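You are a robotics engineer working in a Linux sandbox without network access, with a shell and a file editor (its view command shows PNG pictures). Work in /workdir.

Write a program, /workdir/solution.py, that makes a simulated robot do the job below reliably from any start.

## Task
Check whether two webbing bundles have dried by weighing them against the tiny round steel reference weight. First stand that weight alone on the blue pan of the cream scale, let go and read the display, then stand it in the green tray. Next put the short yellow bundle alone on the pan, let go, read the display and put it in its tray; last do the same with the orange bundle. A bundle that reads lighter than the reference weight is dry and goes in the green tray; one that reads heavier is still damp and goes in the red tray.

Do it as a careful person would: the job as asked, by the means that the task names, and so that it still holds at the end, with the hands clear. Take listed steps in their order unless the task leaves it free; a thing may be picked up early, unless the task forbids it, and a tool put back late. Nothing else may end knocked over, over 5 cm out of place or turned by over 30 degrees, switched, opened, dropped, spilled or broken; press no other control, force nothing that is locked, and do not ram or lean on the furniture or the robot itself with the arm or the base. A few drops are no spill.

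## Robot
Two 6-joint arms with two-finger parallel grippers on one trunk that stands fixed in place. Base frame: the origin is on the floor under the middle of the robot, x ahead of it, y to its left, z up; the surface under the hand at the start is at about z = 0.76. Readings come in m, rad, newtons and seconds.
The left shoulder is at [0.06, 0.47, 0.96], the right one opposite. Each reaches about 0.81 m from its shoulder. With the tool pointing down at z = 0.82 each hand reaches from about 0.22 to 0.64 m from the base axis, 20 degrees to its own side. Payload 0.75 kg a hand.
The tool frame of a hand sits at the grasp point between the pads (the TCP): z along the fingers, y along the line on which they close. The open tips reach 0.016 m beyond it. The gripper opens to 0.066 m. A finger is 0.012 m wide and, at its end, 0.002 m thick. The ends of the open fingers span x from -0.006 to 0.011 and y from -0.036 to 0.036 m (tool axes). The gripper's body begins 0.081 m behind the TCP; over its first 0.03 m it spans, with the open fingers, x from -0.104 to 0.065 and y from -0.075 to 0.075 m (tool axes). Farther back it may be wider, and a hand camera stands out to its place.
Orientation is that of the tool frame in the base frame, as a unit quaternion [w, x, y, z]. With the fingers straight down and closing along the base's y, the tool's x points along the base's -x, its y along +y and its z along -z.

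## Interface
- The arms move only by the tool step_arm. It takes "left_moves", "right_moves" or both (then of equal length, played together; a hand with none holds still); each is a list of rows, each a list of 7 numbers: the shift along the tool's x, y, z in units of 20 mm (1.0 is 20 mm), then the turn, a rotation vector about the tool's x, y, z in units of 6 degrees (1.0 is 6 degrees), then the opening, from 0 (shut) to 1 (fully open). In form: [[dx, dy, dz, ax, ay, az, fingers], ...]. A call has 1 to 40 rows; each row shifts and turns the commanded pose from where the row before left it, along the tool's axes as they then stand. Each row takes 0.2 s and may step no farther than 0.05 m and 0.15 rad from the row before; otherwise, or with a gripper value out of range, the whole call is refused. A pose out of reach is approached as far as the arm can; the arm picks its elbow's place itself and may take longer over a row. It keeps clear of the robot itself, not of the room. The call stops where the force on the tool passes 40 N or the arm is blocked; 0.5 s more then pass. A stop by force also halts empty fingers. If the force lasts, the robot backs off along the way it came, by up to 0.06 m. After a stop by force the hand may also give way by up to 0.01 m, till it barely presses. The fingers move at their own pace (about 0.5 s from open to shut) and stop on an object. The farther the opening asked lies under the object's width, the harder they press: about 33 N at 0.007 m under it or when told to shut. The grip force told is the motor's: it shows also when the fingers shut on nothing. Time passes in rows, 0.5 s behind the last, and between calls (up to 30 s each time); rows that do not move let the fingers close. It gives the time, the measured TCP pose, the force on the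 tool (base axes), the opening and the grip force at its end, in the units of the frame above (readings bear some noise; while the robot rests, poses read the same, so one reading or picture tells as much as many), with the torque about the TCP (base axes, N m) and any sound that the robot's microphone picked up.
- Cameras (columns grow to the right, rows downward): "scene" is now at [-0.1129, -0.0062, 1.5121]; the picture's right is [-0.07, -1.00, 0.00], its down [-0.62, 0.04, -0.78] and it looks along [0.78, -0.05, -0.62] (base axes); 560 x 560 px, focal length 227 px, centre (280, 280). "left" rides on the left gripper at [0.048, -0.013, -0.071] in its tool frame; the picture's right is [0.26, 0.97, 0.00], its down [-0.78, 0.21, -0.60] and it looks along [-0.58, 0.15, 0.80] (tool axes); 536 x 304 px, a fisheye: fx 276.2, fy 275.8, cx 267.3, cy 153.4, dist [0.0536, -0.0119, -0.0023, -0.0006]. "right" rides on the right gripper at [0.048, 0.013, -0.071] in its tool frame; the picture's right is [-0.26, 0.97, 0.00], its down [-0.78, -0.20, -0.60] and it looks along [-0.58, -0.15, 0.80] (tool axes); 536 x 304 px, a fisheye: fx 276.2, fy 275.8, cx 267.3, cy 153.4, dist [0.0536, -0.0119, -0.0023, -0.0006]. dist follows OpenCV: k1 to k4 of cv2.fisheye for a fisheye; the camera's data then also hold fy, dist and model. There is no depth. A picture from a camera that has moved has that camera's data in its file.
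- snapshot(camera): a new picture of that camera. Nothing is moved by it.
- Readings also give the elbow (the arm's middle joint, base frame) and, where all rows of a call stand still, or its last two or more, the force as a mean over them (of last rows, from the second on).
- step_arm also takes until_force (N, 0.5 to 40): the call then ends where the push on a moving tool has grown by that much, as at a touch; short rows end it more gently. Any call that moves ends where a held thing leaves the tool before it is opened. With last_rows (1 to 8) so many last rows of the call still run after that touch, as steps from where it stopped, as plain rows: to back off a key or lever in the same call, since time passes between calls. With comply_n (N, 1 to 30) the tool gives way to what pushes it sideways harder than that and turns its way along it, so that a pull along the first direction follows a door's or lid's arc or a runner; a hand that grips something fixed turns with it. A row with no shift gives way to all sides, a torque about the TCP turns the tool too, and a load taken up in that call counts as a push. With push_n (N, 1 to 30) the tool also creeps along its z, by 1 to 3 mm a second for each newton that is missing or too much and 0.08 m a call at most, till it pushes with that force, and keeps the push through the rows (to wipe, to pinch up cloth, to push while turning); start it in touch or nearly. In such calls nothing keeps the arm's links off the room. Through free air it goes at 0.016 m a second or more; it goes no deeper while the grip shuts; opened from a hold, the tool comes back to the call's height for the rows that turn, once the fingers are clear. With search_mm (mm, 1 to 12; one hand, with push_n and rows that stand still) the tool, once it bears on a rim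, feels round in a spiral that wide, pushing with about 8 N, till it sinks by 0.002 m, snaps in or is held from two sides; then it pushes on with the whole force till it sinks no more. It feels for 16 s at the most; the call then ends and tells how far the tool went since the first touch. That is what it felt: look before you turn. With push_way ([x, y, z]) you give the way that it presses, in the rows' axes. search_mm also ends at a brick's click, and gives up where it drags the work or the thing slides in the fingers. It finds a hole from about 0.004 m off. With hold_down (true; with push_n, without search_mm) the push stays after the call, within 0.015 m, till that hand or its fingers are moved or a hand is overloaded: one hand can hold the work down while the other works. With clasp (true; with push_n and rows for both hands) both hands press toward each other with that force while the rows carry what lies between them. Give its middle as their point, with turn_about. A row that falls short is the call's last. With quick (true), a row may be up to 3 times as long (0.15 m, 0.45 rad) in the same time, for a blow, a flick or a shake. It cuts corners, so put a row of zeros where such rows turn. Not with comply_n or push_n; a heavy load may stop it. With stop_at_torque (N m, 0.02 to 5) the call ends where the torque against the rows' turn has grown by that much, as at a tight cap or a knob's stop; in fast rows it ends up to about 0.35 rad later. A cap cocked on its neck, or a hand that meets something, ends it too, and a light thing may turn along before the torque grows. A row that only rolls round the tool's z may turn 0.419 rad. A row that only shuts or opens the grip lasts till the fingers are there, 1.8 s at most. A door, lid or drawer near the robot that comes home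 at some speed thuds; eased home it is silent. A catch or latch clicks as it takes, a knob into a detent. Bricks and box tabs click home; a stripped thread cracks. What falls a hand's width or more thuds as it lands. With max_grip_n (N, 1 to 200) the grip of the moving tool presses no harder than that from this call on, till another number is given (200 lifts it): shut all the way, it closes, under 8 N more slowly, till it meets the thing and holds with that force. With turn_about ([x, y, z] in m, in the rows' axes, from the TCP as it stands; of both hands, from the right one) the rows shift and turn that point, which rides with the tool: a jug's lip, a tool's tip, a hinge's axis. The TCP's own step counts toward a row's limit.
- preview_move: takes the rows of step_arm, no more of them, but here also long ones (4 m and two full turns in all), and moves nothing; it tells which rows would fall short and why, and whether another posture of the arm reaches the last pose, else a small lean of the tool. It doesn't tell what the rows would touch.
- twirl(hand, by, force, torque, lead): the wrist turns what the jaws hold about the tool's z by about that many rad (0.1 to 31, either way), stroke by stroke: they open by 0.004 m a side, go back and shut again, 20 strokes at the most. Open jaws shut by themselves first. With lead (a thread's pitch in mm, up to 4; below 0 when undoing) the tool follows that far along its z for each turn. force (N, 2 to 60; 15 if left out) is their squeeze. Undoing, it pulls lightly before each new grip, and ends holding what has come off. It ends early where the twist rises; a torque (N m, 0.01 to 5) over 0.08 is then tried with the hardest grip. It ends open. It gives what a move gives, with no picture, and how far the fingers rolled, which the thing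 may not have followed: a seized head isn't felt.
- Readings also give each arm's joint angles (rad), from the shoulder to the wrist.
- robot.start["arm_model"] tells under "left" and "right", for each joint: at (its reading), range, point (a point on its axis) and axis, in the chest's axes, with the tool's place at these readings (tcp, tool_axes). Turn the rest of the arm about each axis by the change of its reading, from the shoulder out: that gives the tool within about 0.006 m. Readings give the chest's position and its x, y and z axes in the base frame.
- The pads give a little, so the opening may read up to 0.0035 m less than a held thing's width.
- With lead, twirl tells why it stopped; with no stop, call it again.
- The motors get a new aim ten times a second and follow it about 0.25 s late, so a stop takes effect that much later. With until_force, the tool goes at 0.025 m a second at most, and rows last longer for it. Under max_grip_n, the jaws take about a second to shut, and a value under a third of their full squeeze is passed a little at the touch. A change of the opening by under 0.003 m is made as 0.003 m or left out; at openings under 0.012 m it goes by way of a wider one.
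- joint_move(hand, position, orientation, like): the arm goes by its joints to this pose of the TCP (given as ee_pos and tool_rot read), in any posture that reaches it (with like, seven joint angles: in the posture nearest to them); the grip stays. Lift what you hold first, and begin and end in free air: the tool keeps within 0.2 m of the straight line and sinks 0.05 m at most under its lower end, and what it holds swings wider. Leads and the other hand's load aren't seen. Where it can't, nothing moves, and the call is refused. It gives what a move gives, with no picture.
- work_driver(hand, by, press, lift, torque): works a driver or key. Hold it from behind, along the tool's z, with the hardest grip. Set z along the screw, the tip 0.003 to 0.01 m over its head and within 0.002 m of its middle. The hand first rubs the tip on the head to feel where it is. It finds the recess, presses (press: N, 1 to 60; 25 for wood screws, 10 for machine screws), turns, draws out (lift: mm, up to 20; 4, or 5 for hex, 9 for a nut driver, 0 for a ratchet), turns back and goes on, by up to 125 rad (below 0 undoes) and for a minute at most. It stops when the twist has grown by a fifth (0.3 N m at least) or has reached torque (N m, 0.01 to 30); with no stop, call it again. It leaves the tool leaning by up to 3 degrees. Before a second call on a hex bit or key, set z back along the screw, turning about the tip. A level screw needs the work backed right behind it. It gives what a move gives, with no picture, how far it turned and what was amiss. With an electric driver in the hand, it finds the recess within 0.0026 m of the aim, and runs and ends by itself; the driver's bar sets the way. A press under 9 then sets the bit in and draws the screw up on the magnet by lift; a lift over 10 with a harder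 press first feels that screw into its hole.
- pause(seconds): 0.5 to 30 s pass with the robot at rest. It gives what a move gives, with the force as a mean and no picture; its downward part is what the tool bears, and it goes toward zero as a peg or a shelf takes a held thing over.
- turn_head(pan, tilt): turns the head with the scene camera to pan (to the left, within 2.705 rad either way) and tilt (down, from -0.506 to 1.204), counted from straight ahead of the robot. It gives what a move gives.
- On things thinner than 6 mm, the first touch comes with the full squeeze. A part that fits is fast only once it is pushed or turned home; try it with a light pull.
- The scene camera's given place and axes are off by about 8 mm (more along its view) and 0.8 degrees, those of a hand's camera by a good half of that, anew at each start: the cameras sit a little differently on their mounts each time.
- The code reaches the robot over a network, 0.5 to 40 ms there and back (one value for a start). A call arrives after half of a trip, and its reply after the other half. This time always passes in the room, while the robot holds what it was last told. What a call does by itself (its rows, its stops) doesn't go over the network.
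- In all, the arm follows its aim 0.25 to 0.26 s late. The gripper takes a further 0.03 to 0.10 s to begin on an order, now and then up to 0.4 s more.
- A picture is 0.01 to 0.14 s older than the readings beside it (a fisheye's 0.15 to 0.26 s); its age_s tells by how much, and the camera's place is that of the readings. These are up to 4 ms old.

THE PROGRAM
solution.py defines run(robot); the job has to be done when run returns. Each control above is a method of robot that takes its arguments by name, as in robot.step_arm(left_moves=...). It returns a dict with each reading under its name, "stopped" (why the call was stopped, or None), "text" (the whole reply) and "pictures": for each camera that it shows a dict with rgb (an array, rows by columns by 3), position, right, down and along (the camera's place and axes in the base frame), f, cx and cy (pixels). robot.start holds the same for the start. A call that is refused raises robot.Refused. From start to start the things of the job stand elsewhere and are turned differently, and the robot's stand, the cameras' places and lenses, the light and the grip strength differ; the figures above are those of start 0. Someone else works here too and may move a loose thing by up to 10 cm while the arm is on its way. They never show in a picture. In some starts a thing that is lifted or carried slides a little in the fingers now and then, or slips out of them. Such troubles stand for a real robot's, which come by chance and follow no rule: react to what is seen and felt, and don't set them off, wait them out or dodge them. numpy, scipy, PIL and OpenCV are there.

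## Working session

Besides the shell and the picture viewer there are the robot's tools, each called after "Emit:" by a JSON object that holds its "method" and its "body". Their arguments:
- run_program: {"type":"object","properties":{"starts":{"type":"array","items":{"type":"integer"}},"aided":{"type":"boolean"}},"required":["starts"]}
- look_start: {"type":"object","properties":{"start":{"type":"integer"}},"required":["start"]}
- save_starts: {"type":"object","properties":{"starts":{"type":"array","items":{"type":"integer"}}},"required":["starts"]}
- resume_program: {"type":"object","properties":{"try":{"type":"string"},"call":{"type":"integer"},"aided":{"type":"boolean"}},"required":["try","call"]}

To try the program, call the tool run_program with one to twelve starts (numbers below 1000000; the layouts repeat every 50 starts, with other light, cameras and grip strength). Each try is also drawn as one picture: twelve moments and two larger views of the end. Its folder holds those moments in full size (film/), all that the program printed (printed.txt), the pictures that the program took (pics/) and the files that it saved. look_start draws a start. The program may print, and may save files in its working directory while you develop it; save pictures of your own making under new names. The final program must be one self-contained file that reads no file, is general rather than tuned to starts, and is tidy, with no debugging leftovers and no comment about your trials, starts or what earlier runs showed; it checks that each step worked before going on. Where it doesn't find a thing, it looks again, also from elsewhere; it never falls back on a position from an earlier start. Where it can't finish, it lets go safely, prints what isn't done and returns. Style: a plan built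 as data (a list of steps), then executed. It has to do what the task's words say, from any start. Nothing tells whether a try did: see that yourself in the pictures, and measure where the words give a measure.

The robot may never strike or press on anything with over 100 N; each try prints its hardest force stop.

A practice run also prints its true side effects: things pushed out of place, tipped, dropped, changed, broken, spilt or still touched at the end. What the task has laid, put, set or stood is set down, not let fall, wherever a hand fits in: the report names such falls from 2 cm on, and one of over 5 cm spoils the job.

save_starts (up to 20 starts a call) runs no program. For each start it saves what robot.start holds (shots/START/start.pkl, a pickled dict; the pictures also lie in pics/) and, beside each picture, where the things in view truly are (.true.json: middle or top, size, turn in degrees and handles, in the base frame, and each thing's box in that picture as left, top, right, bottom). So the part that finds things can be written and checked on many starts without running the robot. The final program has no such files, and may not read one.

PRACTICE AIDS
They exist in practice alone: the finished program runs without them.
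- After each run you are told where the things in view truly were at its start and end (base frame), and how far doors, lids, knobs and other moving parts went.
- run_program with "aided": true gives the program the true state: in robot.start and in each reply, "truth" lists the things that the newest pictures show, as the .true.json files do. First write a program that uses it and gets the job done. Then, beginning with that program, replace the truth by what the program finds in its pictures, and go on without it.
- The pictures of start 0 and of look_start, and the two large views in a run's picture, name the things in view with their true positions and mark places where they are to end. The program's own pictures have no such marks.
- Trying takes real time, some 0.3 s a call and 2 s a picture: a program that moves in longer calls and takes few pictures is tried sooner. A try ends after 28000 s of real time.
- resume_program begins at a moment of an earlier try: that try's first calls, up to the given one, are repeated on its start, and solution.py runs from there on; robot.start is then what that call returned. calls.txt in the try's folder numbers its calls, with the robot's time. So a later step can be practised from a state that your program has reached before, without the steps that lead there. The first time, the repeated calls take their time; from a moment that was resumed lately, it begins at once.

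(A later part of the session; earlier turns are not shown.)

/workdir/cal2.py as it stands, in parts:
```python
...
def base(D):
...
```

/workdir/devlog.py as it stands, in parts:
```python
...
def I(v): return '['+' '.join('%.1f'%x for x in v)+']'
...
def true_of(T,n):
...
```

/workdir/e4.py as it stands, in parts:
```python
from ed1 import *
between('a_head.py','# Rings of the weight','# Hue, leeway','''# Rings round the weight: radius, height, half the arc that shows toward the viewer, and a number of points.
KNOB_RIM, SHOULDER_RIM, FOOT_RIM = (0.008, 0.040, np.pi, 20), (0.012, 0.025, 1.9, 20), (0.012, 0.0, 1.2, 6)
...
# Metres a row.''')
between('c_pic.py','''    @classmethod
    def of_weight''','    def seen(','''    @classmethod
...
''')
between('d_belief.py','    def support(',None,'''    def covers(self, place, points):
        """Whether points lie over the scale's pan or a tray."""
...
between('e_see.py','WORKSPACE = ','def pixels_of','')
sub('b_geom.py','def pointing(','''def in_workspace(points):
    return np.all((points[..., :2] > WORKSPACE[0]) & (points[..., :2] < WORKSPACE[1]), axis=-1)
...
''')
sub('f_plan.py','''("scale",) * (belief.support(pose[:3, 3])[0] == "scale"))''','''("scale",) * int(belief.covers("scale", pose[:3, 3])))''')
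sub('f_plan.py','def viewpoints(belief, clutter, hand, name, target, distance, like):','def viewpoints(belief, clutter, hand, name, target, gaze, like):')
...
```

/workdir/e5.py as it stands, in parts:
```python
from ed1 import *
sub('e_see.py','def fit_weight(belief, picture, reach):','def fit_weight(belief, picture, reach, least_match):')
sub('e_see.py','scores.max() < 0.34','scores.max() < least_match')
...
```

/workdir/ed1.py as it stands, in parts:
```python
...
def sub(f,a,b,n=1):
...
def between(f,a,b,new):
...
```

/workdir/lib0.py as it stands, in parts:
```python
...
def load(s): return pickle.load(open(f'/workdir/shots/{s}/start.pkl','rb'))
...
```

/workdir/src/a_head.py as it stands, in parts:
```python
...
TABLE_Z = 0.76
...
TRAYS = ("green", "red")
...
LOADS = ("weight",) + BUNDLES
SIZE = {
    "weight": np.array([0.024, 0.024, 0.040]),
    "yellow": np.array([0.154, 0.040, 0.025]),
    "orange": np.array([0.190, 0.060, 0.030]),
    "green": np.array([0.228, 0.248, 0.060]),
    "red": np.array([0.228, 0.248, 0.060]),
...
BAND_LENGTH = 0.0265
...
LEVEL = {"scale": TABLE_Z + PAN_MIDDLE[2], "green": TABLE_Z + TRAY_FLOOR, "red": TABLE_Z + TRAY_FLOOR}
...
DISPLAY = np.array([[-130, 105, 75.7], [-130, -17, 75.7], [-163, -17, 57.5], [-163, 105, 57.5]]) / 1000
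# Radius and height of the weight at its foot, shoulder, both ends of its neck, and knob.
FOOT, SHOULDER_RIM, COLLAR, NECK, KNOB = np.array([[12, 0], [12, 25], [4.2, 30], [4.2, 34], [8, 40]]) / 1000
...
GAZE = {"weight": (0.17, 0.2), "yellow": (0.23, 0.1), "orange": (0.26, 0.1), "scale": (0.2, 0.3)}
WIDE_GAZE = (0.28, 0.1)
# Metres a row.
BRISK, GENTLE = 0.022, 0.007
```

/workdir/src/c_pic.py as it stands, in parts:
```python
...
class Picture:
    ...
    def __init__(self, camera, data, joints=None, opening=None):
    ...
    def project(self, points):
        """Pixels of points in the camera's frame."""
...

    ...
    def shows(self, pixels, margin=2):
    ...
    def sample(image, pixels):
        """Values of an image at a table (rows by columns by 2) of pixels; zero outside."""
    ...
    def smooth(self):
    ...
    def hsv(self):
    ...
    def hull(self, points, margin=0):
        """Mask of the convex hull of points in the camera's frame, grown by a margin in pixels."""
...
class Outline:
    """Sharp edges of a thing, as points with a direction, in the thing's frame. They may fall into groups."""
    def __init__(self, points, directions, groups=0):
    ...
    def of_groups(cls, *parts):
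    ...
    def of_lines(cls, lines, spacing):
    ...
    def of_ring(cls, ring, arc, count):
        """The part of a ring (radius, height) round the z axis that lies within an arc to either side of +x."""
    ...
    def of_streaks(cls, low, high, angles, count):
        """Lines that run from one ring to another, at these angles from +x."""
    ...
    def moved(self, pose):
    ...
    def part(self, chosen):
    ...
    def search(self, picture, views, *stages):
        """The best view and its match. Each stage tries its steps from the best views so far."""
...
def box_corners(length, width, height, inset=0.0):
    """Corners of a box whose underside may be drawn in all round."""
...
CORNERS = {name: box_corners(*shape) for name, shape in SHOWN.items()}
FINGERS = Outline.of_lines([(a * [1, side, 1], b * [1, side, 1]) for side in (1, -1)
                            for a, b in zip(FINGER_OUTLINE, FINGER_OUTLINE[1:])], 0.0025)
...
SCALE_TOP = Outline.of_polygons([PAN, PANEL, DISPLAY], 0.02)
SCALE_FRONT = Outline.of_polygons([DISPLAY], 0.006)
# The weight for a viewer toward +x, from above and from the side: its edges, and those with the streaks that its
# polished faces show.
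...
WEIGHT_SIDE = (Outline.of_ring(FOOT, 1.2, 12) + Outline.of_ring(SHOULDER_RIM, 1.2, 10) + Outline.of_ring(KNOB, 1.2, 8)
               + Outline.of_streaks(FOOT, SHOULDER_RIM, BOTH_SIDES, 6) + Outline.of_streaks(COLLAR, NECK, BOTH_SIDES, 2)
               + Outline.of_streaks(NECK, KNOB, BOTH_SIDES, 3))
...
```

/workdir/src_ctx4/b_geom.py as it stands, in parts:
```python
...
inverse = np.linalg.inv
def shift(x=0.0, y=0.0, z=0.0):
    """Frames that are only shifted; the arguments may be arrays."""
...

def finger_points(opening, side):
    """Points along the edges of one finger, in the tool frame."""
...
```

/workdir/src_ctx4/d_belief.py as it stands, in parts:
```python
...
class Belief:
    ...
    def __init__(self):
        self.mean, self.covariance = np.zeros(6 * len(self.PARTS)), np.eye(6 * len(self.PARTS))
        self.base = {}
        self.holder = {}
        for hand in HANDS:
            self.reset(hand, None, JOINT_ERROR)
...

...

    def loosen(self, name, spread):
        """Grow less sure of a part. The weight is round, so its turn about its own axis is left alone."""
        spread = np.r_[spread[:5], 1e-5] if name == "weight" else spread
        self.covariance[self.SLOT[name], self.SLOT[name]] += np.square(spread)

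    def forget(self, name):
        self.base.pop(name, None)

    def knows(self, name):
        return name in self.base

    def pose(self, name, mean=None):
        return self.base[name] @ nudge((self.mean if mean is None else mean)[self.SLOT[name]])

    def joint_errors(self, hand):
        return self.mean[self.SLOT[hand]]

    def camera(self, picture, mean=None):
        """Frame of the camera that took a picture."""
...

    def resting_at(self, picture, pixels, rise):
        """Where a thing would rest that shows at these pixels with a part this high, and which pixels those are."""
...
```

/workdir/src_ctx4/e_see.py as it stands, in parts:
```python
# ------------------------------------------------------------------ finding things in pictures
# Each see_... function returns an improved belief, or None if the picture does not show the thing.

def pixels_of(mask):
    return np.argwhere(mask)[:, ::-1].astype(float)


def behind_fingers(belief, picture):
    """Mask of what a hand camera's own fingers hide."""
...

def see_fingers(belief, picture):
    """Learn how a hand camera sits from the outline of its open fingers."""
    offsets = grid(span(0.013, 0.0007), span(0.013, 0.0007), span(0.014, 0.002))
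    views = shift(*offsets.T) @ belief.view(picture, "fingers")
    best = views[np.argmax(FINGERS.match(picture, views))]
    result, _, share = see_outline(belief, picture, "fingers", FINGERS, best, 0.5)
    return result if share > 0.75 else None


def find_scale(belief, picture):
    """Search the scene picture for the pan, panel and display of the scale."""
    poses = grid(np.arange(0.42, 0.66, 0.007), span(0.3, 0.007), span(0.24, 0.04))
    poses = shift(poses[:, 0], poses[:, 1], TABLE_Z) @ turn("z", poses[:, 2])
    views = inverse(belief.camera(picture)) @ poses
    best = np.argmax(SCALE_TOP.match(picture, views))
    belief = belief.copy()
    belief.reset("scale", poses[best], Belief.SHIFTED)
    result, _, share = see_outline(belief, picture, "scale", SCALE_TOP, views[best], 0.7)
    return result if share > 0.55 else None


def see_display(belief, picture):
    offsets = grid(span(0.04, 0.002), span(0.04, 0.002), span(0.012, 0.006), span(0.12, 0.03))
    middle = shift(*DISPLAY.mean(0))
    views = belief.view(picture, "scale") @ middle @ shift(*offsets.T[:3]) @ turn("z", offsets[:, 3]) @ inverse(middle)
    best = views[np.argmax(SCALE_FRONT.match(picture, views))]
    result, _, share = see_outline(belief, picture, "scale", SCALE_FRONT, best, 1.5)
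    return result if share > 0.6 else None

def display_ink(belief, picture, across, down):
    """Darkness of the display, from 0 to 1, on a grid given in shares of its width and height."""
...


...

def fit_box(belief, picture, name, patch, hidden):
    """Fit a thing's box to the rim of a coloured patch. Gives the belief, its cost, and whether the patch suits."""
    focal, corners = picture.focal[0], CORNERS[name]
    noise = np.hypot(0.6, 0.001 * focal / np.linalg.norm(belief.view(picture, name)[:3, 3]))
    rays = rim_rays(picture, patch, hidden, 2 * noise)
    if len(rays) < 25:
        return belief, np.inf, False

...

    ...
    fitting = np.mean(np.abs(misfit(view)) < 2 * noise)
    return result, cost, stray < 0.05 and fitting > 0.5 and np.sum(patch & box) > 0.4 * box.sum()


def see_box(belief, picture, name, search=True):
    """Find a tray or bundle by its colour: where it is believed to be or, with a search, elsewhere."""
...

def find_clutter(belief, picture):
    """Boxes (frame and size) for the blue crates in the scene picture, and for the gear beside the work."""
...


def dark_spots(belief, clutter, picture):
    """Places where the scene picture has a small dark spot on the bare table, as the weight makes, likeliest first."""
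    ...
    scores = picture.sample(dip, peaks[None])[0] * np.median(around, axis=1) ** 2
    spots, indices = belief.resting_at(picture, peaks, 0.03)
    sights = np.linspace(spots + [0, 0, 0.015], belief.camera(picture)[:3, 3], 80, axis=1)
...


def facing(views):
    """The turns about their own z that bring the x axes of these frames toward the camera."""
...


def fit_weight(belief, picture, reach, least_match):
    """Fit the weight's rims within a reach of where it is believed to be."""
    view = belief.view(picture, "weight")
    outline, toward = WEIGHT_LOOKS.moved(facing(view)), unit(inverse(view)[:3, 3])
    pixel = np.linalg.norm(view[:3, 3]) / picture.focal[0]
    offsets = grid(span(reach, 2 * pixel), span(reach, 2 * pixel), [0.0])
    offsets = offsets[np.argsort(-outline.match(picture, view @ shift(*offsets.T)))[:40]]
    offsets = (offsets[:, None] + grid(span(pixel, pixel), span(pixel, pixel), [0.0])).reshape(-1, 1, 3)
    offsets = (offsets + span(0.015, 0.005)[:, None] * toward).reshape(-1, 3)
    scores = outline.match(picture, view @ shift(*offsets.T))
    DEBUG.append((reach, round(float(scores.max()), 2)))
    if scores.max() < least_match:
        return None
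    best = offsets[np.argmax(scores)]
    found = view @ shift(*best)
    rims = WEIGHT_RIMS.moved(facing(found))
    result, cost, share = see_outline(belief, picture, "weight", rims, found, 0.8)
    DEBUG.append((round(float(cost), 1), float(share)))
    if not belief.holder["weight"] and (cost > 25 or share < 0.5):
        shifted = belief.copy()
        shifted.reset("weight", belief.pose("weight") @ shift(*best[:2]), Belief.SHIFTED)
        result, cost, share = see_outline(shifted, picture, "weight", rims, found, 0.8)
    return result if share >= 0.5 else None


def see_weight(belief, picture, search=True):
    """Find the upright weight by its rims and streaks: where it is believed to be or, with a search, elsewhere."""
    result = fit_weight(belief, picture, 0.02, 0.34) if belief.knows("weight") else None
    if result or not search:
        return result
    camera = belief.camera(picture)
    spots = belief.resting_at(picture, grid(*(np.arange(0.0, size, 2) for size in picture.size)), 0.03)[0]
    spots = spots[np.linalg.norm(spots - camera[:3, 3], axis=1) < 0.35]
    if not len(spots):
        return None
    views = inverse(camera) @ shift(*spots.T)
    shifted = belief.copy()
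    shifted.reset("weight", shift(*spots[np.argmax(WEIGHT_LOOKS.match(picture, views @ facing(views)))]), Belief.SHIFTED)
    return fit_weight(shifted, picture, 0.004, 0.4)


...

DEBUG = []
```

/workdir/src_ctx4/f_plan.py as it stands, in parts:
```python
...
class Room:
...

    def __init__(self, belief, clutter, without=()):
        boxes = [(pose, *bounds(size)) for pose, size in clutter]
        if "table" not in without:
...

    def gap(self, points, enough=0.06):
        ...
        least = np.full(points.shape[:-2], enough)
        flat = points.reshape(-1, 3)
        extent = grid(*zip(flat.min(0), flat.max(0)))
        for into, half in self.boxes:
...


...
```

View /workdir/v/m.png

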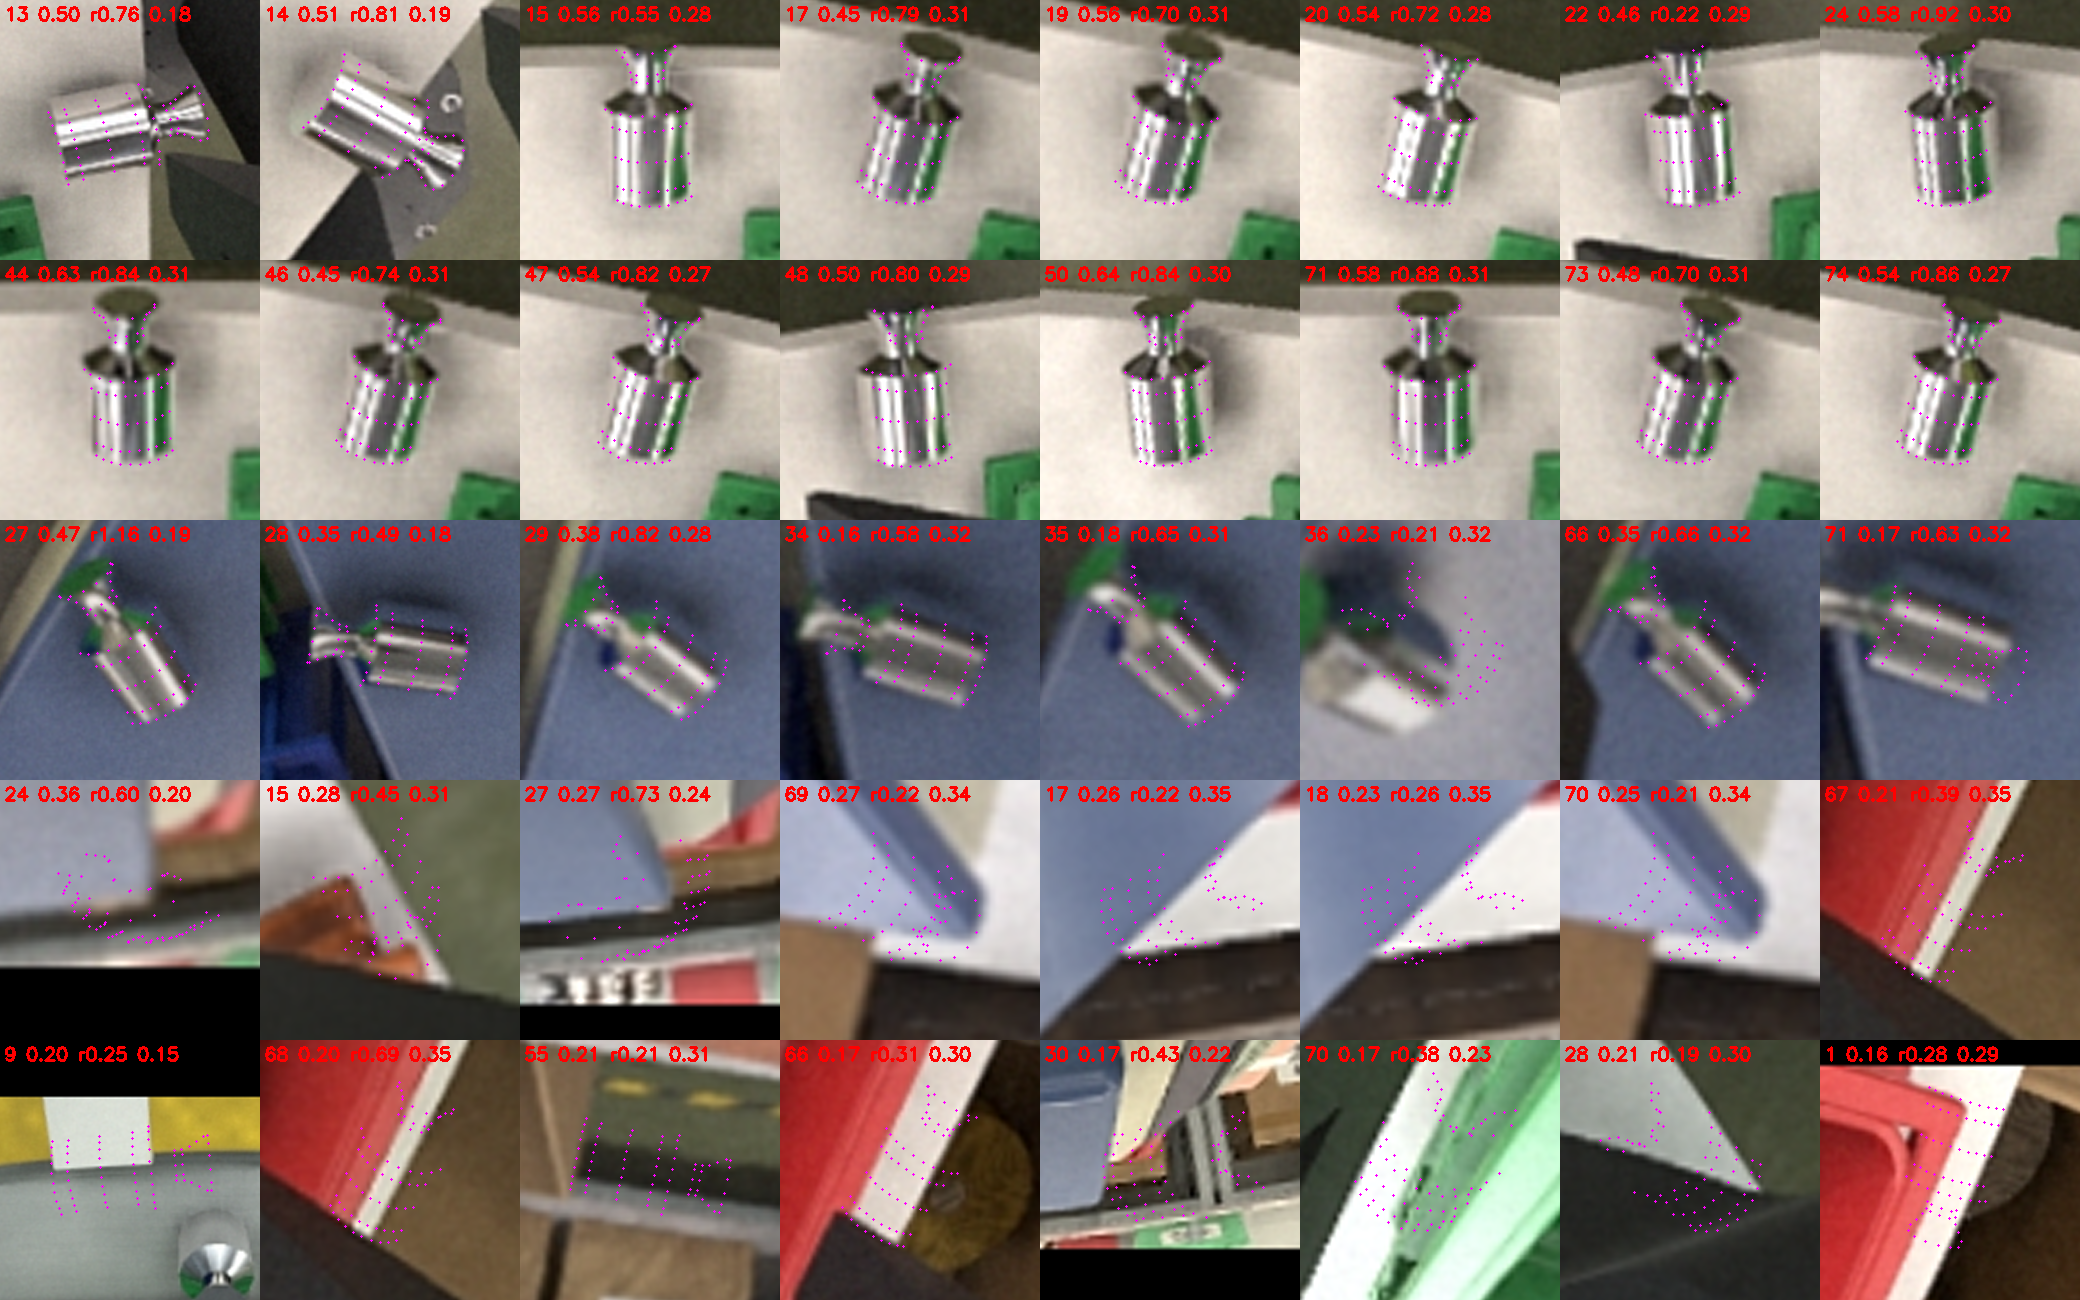

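```bash
cd /workdir && python - <<'E'
from ed1 import *
# ---- pictures
between('c_pic.py','# The weight for a viewer',None,'''# The weight for a viewer toward +x. Its polished faces mirror the room as streaks that run along them.
WEIGHT_RIMS = Outline.of_ring(KNOB, np.pi, 20) + Outline.of_ring(RIM, 1.9, 20)
WEIGHT_TOP = WEIGHT_RIMS + Outline.of_ring(FOOT, 1.2, 6) + Outline.of_streaks(RIM, COLLAR, np.linspace(-1.8, 1.8, 16), 1)
WEIGHT_SIDE = Outline.of_groups(
    Outline.of_ring(FOOT, 1.0, 10),
    Outline.of_ring(RIM, 1.2, 10) + Outline.of_ring(KNOB, 1.2, 6),
    Outline.of_streaks(FOOT, RIM, np.linspace(-0.9, 0.9, 10), 3),
    Outline.of_streaks(COLLAR, NECK, np.linspace(-1.4, 1.4, 5), 2) + Outline.of_streaks(NECK, KNOB, [-1.57, 1.57], 3))
WEIGHT_FLANK = Outline.of_streaks(FOOT + [0, 0.002], RIM - [0, 0.002], np.linspace(-1.1, 1.1, 23), 6).points
''')
sub('a_head.py','FOOT, SHOULDER_RIM,','FOOT, RIM,')
sub('a_head.py','at its foot, shoulder, both ends of its neck, and knob.','at its foot, the rim of its body, both ends of its neck, and its knob.')
sub('b_geom.py','def finger_points(','''def middle_of(name, poses):
    return placed(poses, SIZE[name][None] * [0, 0, 0.5])[..., 0, :]


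# The weight on its side, with its knob toward +x and its own x upward.
TOPPLED = shift(-RIM[1] / 2, 0, RIM[0]) @ turn("y", np.pi / 2) @ turn("z", np.pi)


def finger_points(''')
# ---- belief
sub('d_belief.py','''        self.base = {}
        self.holder = {}
''','''        self.base, self.holder, self.clutter = {}, {}, []
''')
between('d_belief.py','    def loosen(','    def forget(','''    def loosen(self, name, spread):
        """Grow less sure of a part. The weight is round, so its turn about its own axis is left alone."""
        if name == "weight":
            spread = np.r_[spread[[2, 1, 0, 5, 4] if self.toppled(name) else slice(5)], 1e-5]
        self.covariance[self.SLOT[name], self.SLOT[name]] += np.square(spread)

    def supposing(self, name, pose, spread=SHIFTED):
        """The belief that a thing has come to rest near this pose, on the surface under it."""
        if name == "weight" and pose[2, 2] < 0.7:
            spot, ahead, posture = (pose @ shift(z=RIM[1] / 2))[:3, 3], pose[:2, 2], TOPPLED
        else:
            spot, ahead, posture = pose[:3, 3], pose[:2, 0], np.eye(4)
        level = self.level(spot) if name in LOADS else TABLE_Z
        result = self.copy()
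        result.reset(name, shift(*spot[:2], level) @ turn("z", np.arctan2(ahead[1], ahead[0])) @ posture, spread)
        return result

''')
sub('d_belief.py','''    def pose(self, name, mean=None):''','''    def toppled(self, name):
        return self.knows(name) and not self.holder[name] and self.base[name][2, 2] < 0.7

    def pose(self, name, mean=None):''')
between('d_belief.py','    def resting_at(',None,'''    def resting_at(self, picture, name, pixels, rise):
        """Where a thing may rest in plain sight if its part of this height shows at these pixels; and at which."""
        eye, spots, indices = self.camera(picture)[:3, 3], [], []
        for level in {TABLE_Z, *LEVEL.values()}:
            points = self.on_level(picture, pixels, level + rise) - [0, 0, rise]
            near = picture.camera == "scene" or np.linalg.norm(points - eye, axis=1) < HAND_SIGHT
            indices.append(np.flatnonzero((self.level(points) == level) & in_workspace(points) & near))
            spots.append(points[indices[-1]])
        spots, indices = np.vstack(spots), np.concatenate(indices)
        sights = np.linspace(spots, spots + 0.16 * unit(eye - spots), 17, axis=1) + [0, 0, rise]
        plain = Room(self, without=(name, "table")).gap(sights, enough=0.0) > -0.008
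        return spots[plain], indices[plain]
''')
sub('a_head.py','WIDE_GAZE = (0.28, 0.1)\n','WIDE_GAZE, HAND_SIGHT = (0.28, 0.1), 0.36\n')
# ---- seeing
between('e_see.py','def see_fingers(','def display_ink(','''def see_fingers(belief, picture):
    """Learn how a hand camera sits from the outline of its open fingers."""
    offsets = grid(span(0.013, 0.0007), span(0.013, 0.0007), span(0.014, 0.002))
    found, _ = FINGERS.search(picture, shift(*offsets.T) @ belief.view(picture, "fingers"))
    result, _, share = see_outline(belief, picture, "fingers", FINGERS, found, 0.5)
    return result if share > 0.75 else None


def find_scale(belief, picture):
    """Search the scene picture for the pan, panel and display of the scale."""
    x, y, yaw = grid(np.arange(0.42, 0.66, 0.007), span(0.3, 0.007), span(0.24, 0.04)).T
    camera = belief.camera(picture)
    found, _ = SCALE_TOP.search(picture, inverse(camera) @ shift(x, y, TABLE_Z) @ turn("z", yaw))
    result, _, share = see_outline(belief.supposing("scale", camera @ found), picture, "scale", SCALE_TOP, found, 0.7)
    return result if share > 0.55 else None


def see_display(belief, picture):
    x, y, z, yaw = grid(span(0.04, 0.002), span(0.04, 0.002), span(0.012, 0.006), span(0.12, 0.03)).T
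    middle = shift(*DISPLAY.mean(0))
    steps = middle @ shift(x, y, z) @ turn("z", yaw) @ inverse(middle)
    found, _ = SCALE_FRONT.search(picture, belief.view(picture, "scale") @ steps)
    result, _, share = see_outline(belief, picture, "scale", SCALE_FRONT, found, 1.5)
    return result if share > 0.6 else None


''')
between('e_see.py','def see_box(','def find_clutter(','''def blobs_of(belief, picture, name):
    """Masks of the blobs of a thing's colour, largest first."""
    mask = picture.coloured(name) * ~behind_fingers(belief, picture)
    _, labels, stats, _ = cv2.connectedComponentsWithStats(mask)
    return [labels == k for k in np.argsort(-stats[:, cv2.CC_STAT_AREA])[:12] if k and stats[k, cv2.CC_STAT_AREA] >= 20]


def guesses(belief, picture, name):
    """Patches that may be a tray or bundle, each with the rough poses that the rectangle round it suggests."""
    blobs, (length, _, height) = blobs_of(belief, picture, name), SIZE[name]
    centres = np.array([pixels_of(blob).mean(0) for blob in blobs]).reshape(-1, 2)
    spots = belief.on_level(picture, centres, TABLE_Z + height / 2) - [0, 0, height / 2]
    seeds = np.flatnonzero(in_workspace(spots))
    spots, seeds = (spots[seeds], seeds) if name in TRAYS else belief.resting_at(picture, name, centres, height / 2)
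    for seed, level in sorted(zip(seeds, spots[:, 2]))[:3]:
        places = belief.on_level(picture, centres, level + height / 2)
        patch = np.any([blob for blob, place in zip(blobs, places) if blob.sum() > 0.05 * blobs[seed].sum()
                        and np.linalg.norm(place - places[seed]) < 0.75 * length], axis=0)
        covered = belief.on_level(picture, pixels_of(patch), level + height / 2)
        middle, _, angle = cv2.minAreaRect(covered[:, :2].astype(np.float32))
        for yaw in np.radians([angle, angle + 90]):
            yield patch, belief.supposing(name, shift(*middle, level) @ turn("z", yaw))


def see_box(belief, picture, name, search=True):
    """Find a tray or bundle by its colour: where it is believed to be or, with a search, elsewhere."""
    best, least_cost = None, np.inf
    if belief.knows(name):
        near = picture.hull(placed(belief.view(picture, name), box_edges(*bounds(SIZE[name]))), 12)
        blobs = [blob for blob in blobs_of(belief, picture, name) if near[blob].mean() > 0.6]
        best, least_cost = fit_box(belief, picture, name, np.any(blobs, axis=0)) if blobs else (None, np.inf)
        if least_cost < SURPRISE or not search:
            return best if least_cost < SURPRISE else None
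        least_cost -= 15
    for patch, guess in guesses(belief, picture, name):
        result, cost = fit_box(guess, picture, name, patch)
        if cost < least_cost:
            best, least_cost = result, cost
    return best


def band_outline(belief, picture, name):
    """The edges of a bundle's white band that should show: both long ones of its top, and the others."""
    view, corners = belief.view(picture, name), box_corners(BAND_LENGTH, *SIZE[name][1:])
    eye, others = inverse(view)[:3, 3], [(1, 5), (3, 7)]
    if abs(eye[1]) > SIZE[name][1] / 2 + 0.1 * eye[2]:
        others += [(2, 6), (2, 3), (6, 7)] if eye[1] > 0 else [(0, 4), (0, 1), (4, 5)]
    outline = Outline.of_groups(*(Outline.of_lines(corners[np.array(lines)], 0.002)
                                  for lines in ([(1, 3)], [(5, 7)], others)))
    in_view = ~behind_fingers(belief, picture)
    return outline.part(picture.sample(np.float32(in_view), picture.project(placed(view, outline.points))[None])[0] > 0.9)


def steps_around(view, pixel, turns):
    """Small steps from a view: by a pixel sideways, along the line of sight, and by these turns."""
    x, y, toward = grid(span(pixel, pixel), span(pixel, pixel), span(0.015, 0.005)).T
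    offsets = np.c_[x, y, 0 * x] + toward[:, None] * unit(inverse(view)[:3, 3])
    return (shift(*offsets.T)[:, None] @ turns).reshape(-1, 4, 4)


def settle(belief, picture, name, found, fit):
    """Fit a thing that a search has found. If it cannot be where it was believed to be, it has been moved."""
    if belief.knows(name):
        result, cost, share = fit(belief)
        if share >= 0.5 and (cost < SURPRISE or belief.holder[name]):
            return result
        if belief.holder[name]:
            return None
    result, _, share = fit(belief.supposing(name, belief.camera(picture) @ found))
    return result if share >= 0.5 else None


def fit_band(belief, picture, name, reach, yaws):
    """Fit a bundle's band within a reach, along the bundle, of where it is believed to be."""
    view, outline = belief.view(picture, name), band_outline(belief, picture, name)
    distance, top = np.linalg.norm(view[:3, 3]), shift(z=SIZE[name][2])
    if len(outline.points) < 35 or distance > HAND_SIGHT:
        return None
    pixel = distance / picture.focal[0]
    x, y, yaw = grid(span(reach, 2 * pixel), span(0.012, 2.5 * pixel), yaws).T
    yaw2, pitch = grid(span(0.04, 0.04), span(0.15, 0.075) if belief.holder[name] else [0.0]).T
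    found, match = outline.search(picture, view @ shift(x, y) @ turn("z", yaw),
                                  steps_around(view, pixel, top @ turn("z", yaw2) @ turn("y", pitch) @ inverse(top)))
    beside = placed(found @ top, grid([-0.04, -0.03, -0.02, 0.02, 0.03, 0.04], span(0.01, 0.005), [0.0]))
    coloured = picture.sample(picture.coloured(name), picture.project(beside)[None]).mean()
    DEBUG.append((name[0], reach, round(float(match), 2), round(float(coloured), 2)))
    if match < 0.45 or coloured < 0.25:
        return None
    return settle(belief, picture, name, found, lambda prior: see_outline(prior, picture, name, outline, found, 0.8))


def see_bundle(belief, picture, name, search):
    """Find a bundle from close by its band: where it is believed to be or, with a search, wherever its colour shows."""
    result = fit_band(belief, picture, name, 0.016, span(0.08, 0.08)) if belief.knows(name) else None
    if result or not search:
        return result
    fits = (fit_band(guess, picture, name, 0.065, span(0.16, 0.08)) for _, guess in guesses(belief, picture, name))
    return next(filter(None, fits), None)


''')
sub('e_see.py','''def fit_box(belief, picture, name, patch, hidden):
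    """Fit a thing's box to the rim of a coloured patch. Gives the belief, its cost, and whether the patch suits."""
    focal, corners = picture.focal[0], CORNERS[name]
''','''def fit_box(belief, picture, name, patch):
    """Fit a thing's box to the rim of a coloured patch. Gives the belief and its cost, if the patch suits the box."""
    focal, corners, hidden = picture.focal[0], CORNERS[name], behind_fingers(belief, picture)
''')
sub('e_see.py','return belief, np.inf, False','return None, np.inf')
sub('e_see.py','''    return result, cost, stray < 0.05 and fitting > 0.5 and np.sum(patch & box) > 0.4 * box.sum()''','''    suits = stray < 0.05 and fitting > 0.5 and np.sum(patch & box) > 0.4 * box.sum()
    return (result, cost) if suits else (None, np.inf)''')
sub('e_see.py','''does not show the thing.

def pixels_of''','''does not show the thing.

# A fit that costs more than this does not agree with what was believed.
SURPRISE = 25


def pixels_of''')
sub('e_see.py','def dark_spots(belief, clutter, picture):','def dark_spots(belief, picture):')
between('e_see.py','    spots, indices = belief.resting_at(picture, peaks','def facing(','''    spots, indices = belief.resting_at(picture, "weight", peaks, 0.02)
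    bare = spots[:, 2] < TABLE_Z + 0.001
    return list(spots[bare][np.argsort(-scores[indices[bare]])])


''')
between('e_see.py','def fit_weight(','DEBUG = []','''def fit_weight(belief, picture, reach, least_match):
    """Fit the upright weight's rims within a reach of where it is believed to be."""
    view = belief.view(picture, "weight")
    if unit(inverse(view)[:3, 3])[2] < 0.45:
        return None
    pixel = np.linalg.norm(view[:3, 3]) / picture.focal[0]
    x, y = grid(span(reach, 2 * pixel), span(reach, 2 * pixel)).T
    found, match = WEIGHT_TOP.moved(facing(view)).search(picture, view @ shift(x, y), steps_around(view, pixel, np.eye(4)))
    DEBUG.append((reach, round(float(match), 2)))
    if match < least_match:
        return None
    rims = WEIGHT_RIMS.moved(facing(found))
    return settle(belief, picture, "weight", found, lambda prior: see_outline(prior, picture, "weight", rims, found, 0.8))


def every_other_pixel(picture):
    return grid(*(np.arange(0, size, 2) for size in picture.size))


def find_upright_weight(belief, picture):
    spots, _ = belief.resting_at(picture, "weight", every_other_pixel(picture), 0.03)
    if not len(spots):
        return None
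    camera = belief.camera(picture)
    views = inverse(camera) @ shift(*spots.T)
    found, _ = WEIGHT_TOP.search(picture, views @ facing(views))
    return fit_weight(belief.supposing("weight", camera @ found), picture, 0.004, 0.4)


def ripple(picture, views):
    """For views of the weight, how strongly its flank is streaked light and dark, as a share of white."""
    grey = picture.sample(picture.smooth, picture.project(placed(views, WEIGHT_FLANK))).min(-1)
    steps = np.diff(grey.reshape(len(views), -1, 6), axis=1)
    rising, falling = (np.maximum(way * steps.mean(2) - steps.std(2), 0).sum(1) for way in (1, -1))
    return np.minimum(rising, falling) / np.percentile(picture.smooth.min(2), 90)


def toppled_views(belief, picture):
    """Views of the weight on its side, wherever the picture has grey streaks; it lies along them, either way round."""
    camera, pixels = belief.camera(picture), every_other_pixel(picture)
    grey = cv2.blur(np.float32((picture.hsv[..., 1] < 70) & ~behind_fingers(belief, picture)), (9, 9))
    field = cv2.GaussianBlur(picture.edge_field, (0, 0), 5)
    pixels = pixels[((grey > 0.6) & (np.linalg.norm(field, axis=2) > 0.1))[pixels[:, 1], pixels[:, 0]]]
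    spots, indices = belief.resting_at(picture, "weight", pixels, RIM[0])
    steep = unit(camera[:3, 3] - spots)[:, 2] > 0.6
    spots, pixels = spots[steep], pixels[indices[steep]]
    across = np.arctan2(*field[pixels[:, 1], pixels[:, 0]].T[::-1]) / 2
    along = belief.on_level(picture, pixels + np.c_[-np.sin(across), np.cos(across)], spots[:, 2] + RIM[0]) - spots
    yaws = np.arctan2(along[:, 1], along[:, 0]) + [[0], [np.pi]]
    return (inverse(camera) @ shift(*spots.T) @ turn("z", yaws) @ TOPPLED).reshape(-1, 4, 4)


def find_toppled_weight(belief, picture):
    views = toppled_views(belief, picture)
    views = views @ facing(views)
    views = views[ripple(picture, views) > 0.08] if len(views) else views
    if not len(views):
        return None
    body = shift(z=RIM[1] / 2)
    stages = []
    for toward, aside, yaw in ((0.012, 0.0007, 0.06), (0.004, 0.0004, 0.025)):
        x, y, z, angle = grid(span(2 * toward, toward), span(aside, aside), span(aside, aside), span(2 * yaw, yaw)).T
        stages.append(body @ shift(x, y, z) @ turn("x", angle) @ inverse(body))
    found, match = WEIGHT_SIDE.search(picture, views, *stages)
    DEBUG.append(("side", round(float(match), 2), round(float(ripple(picture, found[None])[0]), 2)))
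    if match < 0.26 or ripple(picture, found[None])[0] < 0.25:
        return None
    ends = np.array([[0, 0, FOOT[1]], [0, 0, KNOB[1]]])

    def fit(prior):
        seen = picture.project(placed(found, ends))
        return *prior.refined(picture, "weight", lambda view: (picture.project(placed(view, ends)) - seen).ravel(),
                              2.0, (200, 100, 100)), 1.0

    if not belief.toppled("weight"):
        belief = belief.supposing("weight", belief.camera(picture) @ found)
    return settle(belief, picture, "weight", found, fit)


def see_weight(belief, picture, search):
    """Find the weight: as and where it is believed to be or, with a search, elsewhere and either way up."""
    if belief.toppled("weight"):
        result = find_toppled_weight(belief, picture)
    else:
        result = fit_weight(belief, picture, 0.02, 0.34) if belief.knows("weight") else None
    if result or not search:
        return result
    return find_upright_weight(belief, picture) or find_toppled_weight(belief, picture)


def see(belief, picture, name, search):
    """Find a thing in a hand camera's picture."""
    if name == "scale":
        return see_display(belief, picture)
    if name == "weight":
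        return see_weight(belief, picture, search)
    return (see_box if name in TRAYS else see_bundle)(belief, picture, name, search)


''')
sub('f_plan.py','''    def __init__(self, belief, clutter, without=()):
        boxes = [(pose, *bounds(size)) for pose, size in clutter]''','''    def __init__(self, belief, without=()):
        boxes = [(pose, *bounds(size)) for pose, size in belief.clutter if "clutter" not in without]''')
sub('f_plan.py','''        flat = points.reshape(-1, 3)
        extent = grid(*zip(flat.min(0), flat.max(0)))''','''        flat = points.reshape(-1, 3)
        extent = grid(*zip(flat.min(0, initial=9), flat.max(0, initial=-9)))''')
E
./build.sh; cat > t_see.py <<'E'
# t_see.py RUN... : replay every logged look through the present perception, from the logged prior and from no prior
from cal2 import *
import glob,sys,time
from devlog import true_of,I
def fix(b,e):
    b=b.copy(); b.clutter=e['crates'] or []; return b
for run in sys.argv[1:]:
  L=pickle.load(open(sorted(glob.glob(f'runs/*{run}'))[-1]+'/log.pkl','rb'))
  for i,e in enumerate(L[:80]):
    n=e['name']; p=e['p']
    if n not in LOADS: continue
    b=fix(e['b0'],e); out=''; t=true_of(e['truth'],n)
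    for mode in (0,1):
        if mode:
            if e['held']: continue
            b=b.copy(); b.forget(n)
        DEBUG.clear(); t0=time.time(); r=see(b,p,n,not e['held'])
        s='FAIL'
        if r:
            P=r.pose(n); P=forward(p.camera,p.joints+r.joint_errors(p.camera))@P if e['held'] else P
            s=I((middle_of(n,P)-t['centre'])*1e3) if t else 'NOTRUTH'; s+=' top' if r.toppled(n) else ''
        out+=' | %s %s %.1fs'%(s,DEBUG[-2:],time.time()-t0)
    print(run[-2:],i,n[:3],'H'*bool(e['held']),'T' if t else '-',out)
E
python t_see.py 009_start20 | cut -c1-200
```

```text
20 4 wei  T  | [-4.8 2.0 0.0] [(0.004, 0.58)] 0.3s | [-4.8 2.0 0.0] [(0.004, 0.58)] 0.3s
20 5 wei  T  | [-5.6 4.9 -0.0] [(0.02, 0.57)] 0.1s | [-1.3 4.1 -0.0] [(0.004, 0.57)] 0.7s
20 6 wei  T  | [-5.2 5.1 -0.1] [(0.02, 0.58)] 0.1s | [-5.3 5.0 -0.0] [(0.004, 0.58)] 0.7s
20 7 wei  T  | [-5.2 5.1 -0.1] [(0.02, 0.62)] 0.1s | [-1.2 6.2 -0.0] [(0.004, 0.62)] 0.5s
20 8 wei  T  | [-5.0 4.5 -0.2] [(0.02, 0.62)] 0.1s | [-5.1 4.4 -0.1] [(0.004, 0.62)] 0.5s
20 9 wei  T  | [-4.8 4.6 -0.2] [(0.02, 0.63)] 0.1s | [-3.5 6.6 -0.0] [(0.004, 0.61)] 0.4s
20 10 wei  T  | [-5.2 4.8 -0.2] [(0.02, 0.56)] 0.1s | [-4.4 4.8 -0.0] [(0.004, 0.56)] 0.5s
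20 11 wei  T  | [-5.3 4.7 -0.2] [(0.02, 0.58)] 0.1s | [-4.9 4.3 -0.0] [(0.004, 0.59)] 0.5s
20 12 wei H T  | [-5.1 3.7 0.5] [(0.02, 0.48)] 0.1s
20 13 wei H T  | [-10.6 3.9 -0.7] [(0.02, 0.4)] 0.1s
20 14 wei  T  | [-6.9 2.5 0.0] [(0.02, 0.56)] 0.1s | [-6.0 1.3 0.0] [(0.004, 0.57)] 0.6s
20 17 wei  T  | [-7.1 3.0 0.1] [(0.02, 0.51)] 0.1s | [-8.3 -0.2 0.0] [(0.004, 0.5)] 0.4s
20 18 wei  T  | [-7.1 2.8 0.1] [(0.02, 0.51)] 0.1s | [-7.2 2.7 0.0] [(0.004, 0.51)] 0.4s
20 19 wei  T  | [-6.6 2.8 0.1] [(0.02, 0.62)] 0.1s | [-6.0 3.3 0.0] [(0.004, 0.61)] 0.4s
20 20 wei  T  | [-6.4 3.1 0.1] [(0.02, 0.6)] 0.1s | [-5.9 3.6 0.0] [(0.004, 0.6)] 0.5s
20 21 wei  T  | [-6.2 3.3 0.1] [(0.02, 0.59)] 0.1s | [-6.0 3.2 0.0] [(0.004, 0.6)] 0.5s
20 22 wei H T  | [-7.4 3.4 0.9] [(0.02, 0.43)] 0.1s
20 23 wei H T  | [-7.2 0.3 -0.2] [(0.02, 0.47)] 0.1s
20 24 wei  T  | [-5.9 4.0 0.0] [(0.02, 0.61)] 0.1s | [-5.1 5.1 0.0] [(0.004, 0.62)] 0.5s
20 25 yel  T  | [-8.5 4.5 0.6] [('y', 0.016, 0.91, 1.0)] 0.1s | [-7.4 1.6 0.5] [('y', 0.065, 0.91, 1.0)] 0.2s
20 26 yel  T  | [-8.3 2.9 0.7] [('y', 0.016, 0.91, 1.0)] 0.1s | [-8.7 3.2 0.5] [('y', 0.065, 0.91, 1.0)] 0.2s
20 27 yel  T  | [-8.0 2.4 0.7] [('y', 0.016, 0.92, 0.8)] 0.1s | [-11.2 2.4 0.5] [('y', 0.065, 0.93, 0.8)] 0.2s
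20 28 yel  T  | FAIL [('y', 0.065, 0.19, 0.37), ('y', 0.065, 0.2, 0.5)] 0.7s | FAIL [('y', 0.065, 0.19, 0.37), ('y', 0.065, 0.2, 0.5)] 0.6s
20 29 yel  T  | [-10.1 1.8 0.5] [('y', 0.016, 0.06, 0.1), ('y', 0.065, 0.87, 1.0)] 0.4s | [-10.1 1.8 0.5] [('y', 0.065, 0.87, 1.0)] 0.3s
20 30 yel  T  | [-7.5 3.6 0.6] [('y', 0.016, 0.86, 1.0)] 0.2s | [-7.6 3.7 0.5] [('y', 0.065, 0.86, 1.0)] 0.3s
20 31 yel  T  | [-6.3 2.7 0.6] [('y', 0.016, 0.93, 0.7)] 0.1s | [-11.1 2.4 0.5] [('y', 0.065, 0.93, 0.7)] 0.2s
20 32 yel  T  | [-5.3 3.4 0.6] [('y', 0.016, 0.93, 0.77)] 0.1s | [-9.3 3.0 0.5] [('y', 0.065, 0.93, 0.77)] 0.3s
20 33 yel  T  | [-5.6 3.6 0.6] [('y', 0.016, 0.91, 0.9)] 0.2s | [-9.3 3.3 0.5] [('y', 0.065, 0.91, 0.9)] 0.3s
20 34 yel H T  | [-6.9 4.7 -0.5] [('y', 0.016, 0.89, 1.0)] 0.3s
20 35 yel H T  | [-4.2 1.5 -2.1] [('y', 0.016, 0.92, 1.0)] 0.2s
20 36 yel  T  | FAIL [('y', 0.065, 0.15, 0.17), ('y', 0.065, 0.28, 0.5)] 1.1s | FAIL [('y', 0.065, 0.15, 0.17), ('y', 0.065, 0.28, 0.5)] 1.0s
20 39 yel  T  | [-12.2 14.1 0.6] [('y', 0.016, 0.9, 1.0)] 0.1s | [-15.0 2.0 0.6] [('y', 0.065, 0.43, 0.5), ('y', 0.065, 0.68, 1.0)] 0.4s
20 40 yel  T  | [-12.0 11.4 0.6] [('y', 0.016, 0.93, 1.0)] 0.1s | [-11.8 11.7 0.6] [('y', 0.065, 0.36, 0.0), ('y', 0.065, 0.92, 1.0)] 0.4s
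20 41 yel  T  | [-12.5 10.6 0.6] [('y', 0.016, 0.94, 0.93)] 0.1s | [-14.8 7.8 0.5] [('y', 0.065, 0.32, 0.1), ('y', 0.065, 0.94, 0.93)] 0.5s
20 42 yel  T  | [-12.9 10.7 0.6] [('y', 0.016, 0.92, 0.87)] 0.1s | [-13.0 10.1 0.5] [('y', 0.065, 0.34, 0.33), ('y', 0.065, 0.93, 0.87)] 0.6s
20 43 yel  T  | [-13.0 10.8 0.6] [('y', 0.016, 0.94, 1.0)] 0.1s | [-13.3 11.1 0.5] [('y', 0.065, 0.29, 0.0), ('y', 0.065, 0.93, 1.0)] 0.6s
20 44 yel H T  | FAIL [] 0.0s
20 45 yel H T  | FAIL [] 0.0s
20 46 yel  T  | [-8.9 11.3 0.5] [('y', 0.016, 0.94, 0.87)] 0.1s | [-8.6 8.7 0.5] [('y', 0.065, 0.31, 0.0), ('y', 0.065, 0.95, 0.83)] 0.6s
20 47 ora  T  | [6.1 0.5 0.0] [('o', 0.016, 0.1, 0.07), ('o', 0.065, 0.82, 1.0)] 0.4s | [6.1 0.5 0.0] [('o', 0.065, 0.82, 1.0)] 0.3s
20 48 ora  T  | [1.9 11.8 0.0] [('o', 0.016, 0.8, 1.0)] 0.2s | [2.1 12.7 0.0] [('o', 0.065, 0.81, 1.0)] 0.3s
20 49 ora  T  | [1.4 7.9 0.0] [('o', 0.016, 0.92, 1.0)] 0.2s | [0.0 10.5 -0.0] [('o', 0.065, 0.93, 1.0)] 0.3s
20 50 ora  T  | [3.4 9.8 -0.0] [('o', 0.016, 0.73, 0.87)] 0.2s | [2.1 10.3 0.1] [('o', 0.065, 0.82, 0.87)] 0.3s
20 51 ora  T  | [3.5 8.8 -0.1] [('o', 0.016, 0.73, 0.93)] 0.2s | [2.4 9.4 0.1] [('o', 0.065, 0.8, 0.93)] 0.3s
20 52 ora H T  | [0.2 8.8 0.5] [('o', 0.016, 0.93, 1.0)] 0.3s
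20 53 ora H T  | [18.7 22.7 2.0] [('o', 0.016, 0.87, 1.0)] 0.3s
20 54 ora  T  | [18.6 21.6 0.0] [('o', 0.016, 0.91, 0.93)] 0.2s | [15.6 20.4 0.0] [('o', 0.065, 0.92, 0.93)] 0.3s
20 57 ora  T  | [-14.8 17.1 0.0] [('o', 0.016, 0.06, 0.2), ('o', 0.065, 0.74, 1.0)] 0.3s | [-14.8 17.1 0.0] [('o', 0.065, 0.74, 1.0)] 0.2s
20 58 ora  T  | [7.9 -14.5 0.2] [('o', 0.016, 0.39, 0.5), ('o', 0.065, 0.56, 1.0)] 0.4s | [7.9 -14.5 0.2] [('o', 0.065, 0.56, 1.0)] 0.2s
20 59 ora  T  | [12.1 79.1 0.1] [('o', 0.016, 0.57, 0.5)] 0.2s | [-23.9 14.2 -0.1] [('o', 0.065, 0.45, 0.5), ('o', 0.065, 0.5, 0.5)] 0.6s
20 60 ora  T  | FAIL [('o', 0.065, 0.39, 0.33), ('o', 0.065, 0.27, 0.5)] 1.2s | FAIL [('o', 0.065, 0.39, 0.33), ('o', 0.065, 0.27, 0.5)] 1.0s
20 61 ora  T  | FAIL [('o', 0.065, 0.29, 0.5), ('o', 0.065, 0.23, 0.5)] 0.9s | FAIL [('o', 0.065, 0.29, 0.5), ('o', 0.065, 0.23, 0.5)] 0.7s
20 62 ora H T  | [12.4 84.9 -11.1] [('o', 0.016, 0.79, 0.67)] 0.3s
20 63 ora H T  | [14.1 91.2 -11.6] [('o', 0.016, 0.73, 0.5)] 0.3s
20 64 ora  T  | FAIL [('o', 0.065, 0.07, 0.5), ('o', 0.065, 0.11, 0.5)] 0.8s | FAIL [('o', 0.065, 0.07, 0.5), ('o', 0.065, 0.11, 0.5)] 0.7s
20 65 ora  T  | FAIL [('o', 0.065, 0.24, 0.5), ('o', 0.065, 0.09, 0.5)] 0.6s | FAIL [('o', 0.065, 0.24, 0.5), ('o', 0.065, 0.09, 0.5)] 0.5s
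20 66 ora  T  | FAIL [('o', 0.065, 0.4, 0.5), ('o', 0.065, 0.13, 0.6)] 0.9s | FAIL [('o', 0.065, 0.4, 0.5), ('o', 0.065, 0.13, 0.6)] 0.7s
20 67 ora  T  | FAIL [('o', 0.065, 0.22, 0.53), ('o', 0.065, 0.33, 0.57)] 0.4s | FAIL [('o', 0.065, 0.22, 0.53), ('o', 0.065, 0.33, 0.57)] 0.4s
20 69 ora  T  | FAIL [('o', 0.065, 0.25, 0.47), ('o', 0.065, 0.25, 0.63)] 0.4s | FAIL [('o', 0.065, 0.25, 0.47), ('o', 0.065, 0.25, 0.63)] 0.4s
20 71 ora  T  | FAIL [('o', 0.065, 0.29, 0.07), ('o', 0.065, 0.26, 0.1)] 0.4s | FAIL [('o', 0.065, 0.29, 0.07), ('o', 0.065, 0.26, 0.1)] 0.4s
20 72 ora  T  | FAIL [('o', 0.065, 0.23, 0.5), ('o', 0.065, 0.14, 0.5)] 0.7s | FAIL [('o', 0.065, 0.23, 0.5), ('o', 0.065, 0.14, 0.5)] 0.5s
20 73 ora  T  | FAIL [('o', 0.065, 0.26, 0.5), ('o', 0.065, 0.16, 0.5)] 0.6s | FAIL [('o', 0.065, 0.26, 0.5), ('o', 0.065, 0.16, 0.5)] 0.5s
20 74 ora  T  | FAIL [('o', 0.065, 0.24, 0.5), ('o', 0.065, 0.17, 0.5)] 0.6s | FAIL [('o', 0.065, 0.24, 0.5), ('o', 0.065, 0.17, 0.5)] 0.5s
20 75 ora  T  | FAIL [('o', 0.065, 0.23, 0.5), ('o', 0.065, 0.14, 0.5)] 0.6s | FAIL [('o', 0.065, 0.23, 0.5), ('o', 0.065, 0.14, 0.5)] 0.5s
20 76 yel  T  | [-21.8 -64.8 -3.5] [('y', 0.016, 0.11, 0.0), ('y', 0.065, 0.7, 0.3)] 0.2s | [-21.8 -64.8 -3.5] [('y', 0.065, 0.7, 0.3)] 0.1s
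20 77 yel  T  | [-5.9 3.9 0.5] [('y', 0.065, 0.18, 0.07), ('y', 0.065, 0.85, 1.0)] 0.5s | [-5.9 3.9 0.5] [('y', 0.065, 0.18, 0.07), ('y', 0.065, 0.85, 1.0)] 0.4s
20 78 yel  T  | [-7.9 4.9 0.5] [('y', 0.016, 0.86, 1.0)] 0.1s | [-5.7 6.0 0.5] [('y', 0.065, 0.16, 0.07), ('y', 0.065, 0.86, 1.0)] 0.3s
20 79 wei  T  | [-7.8 6.9 0.1] [(0.02, 0.65)] 0.1s | [-7.3 8.6 -0.0] [(0.004, 0.65)] 0.6s
```

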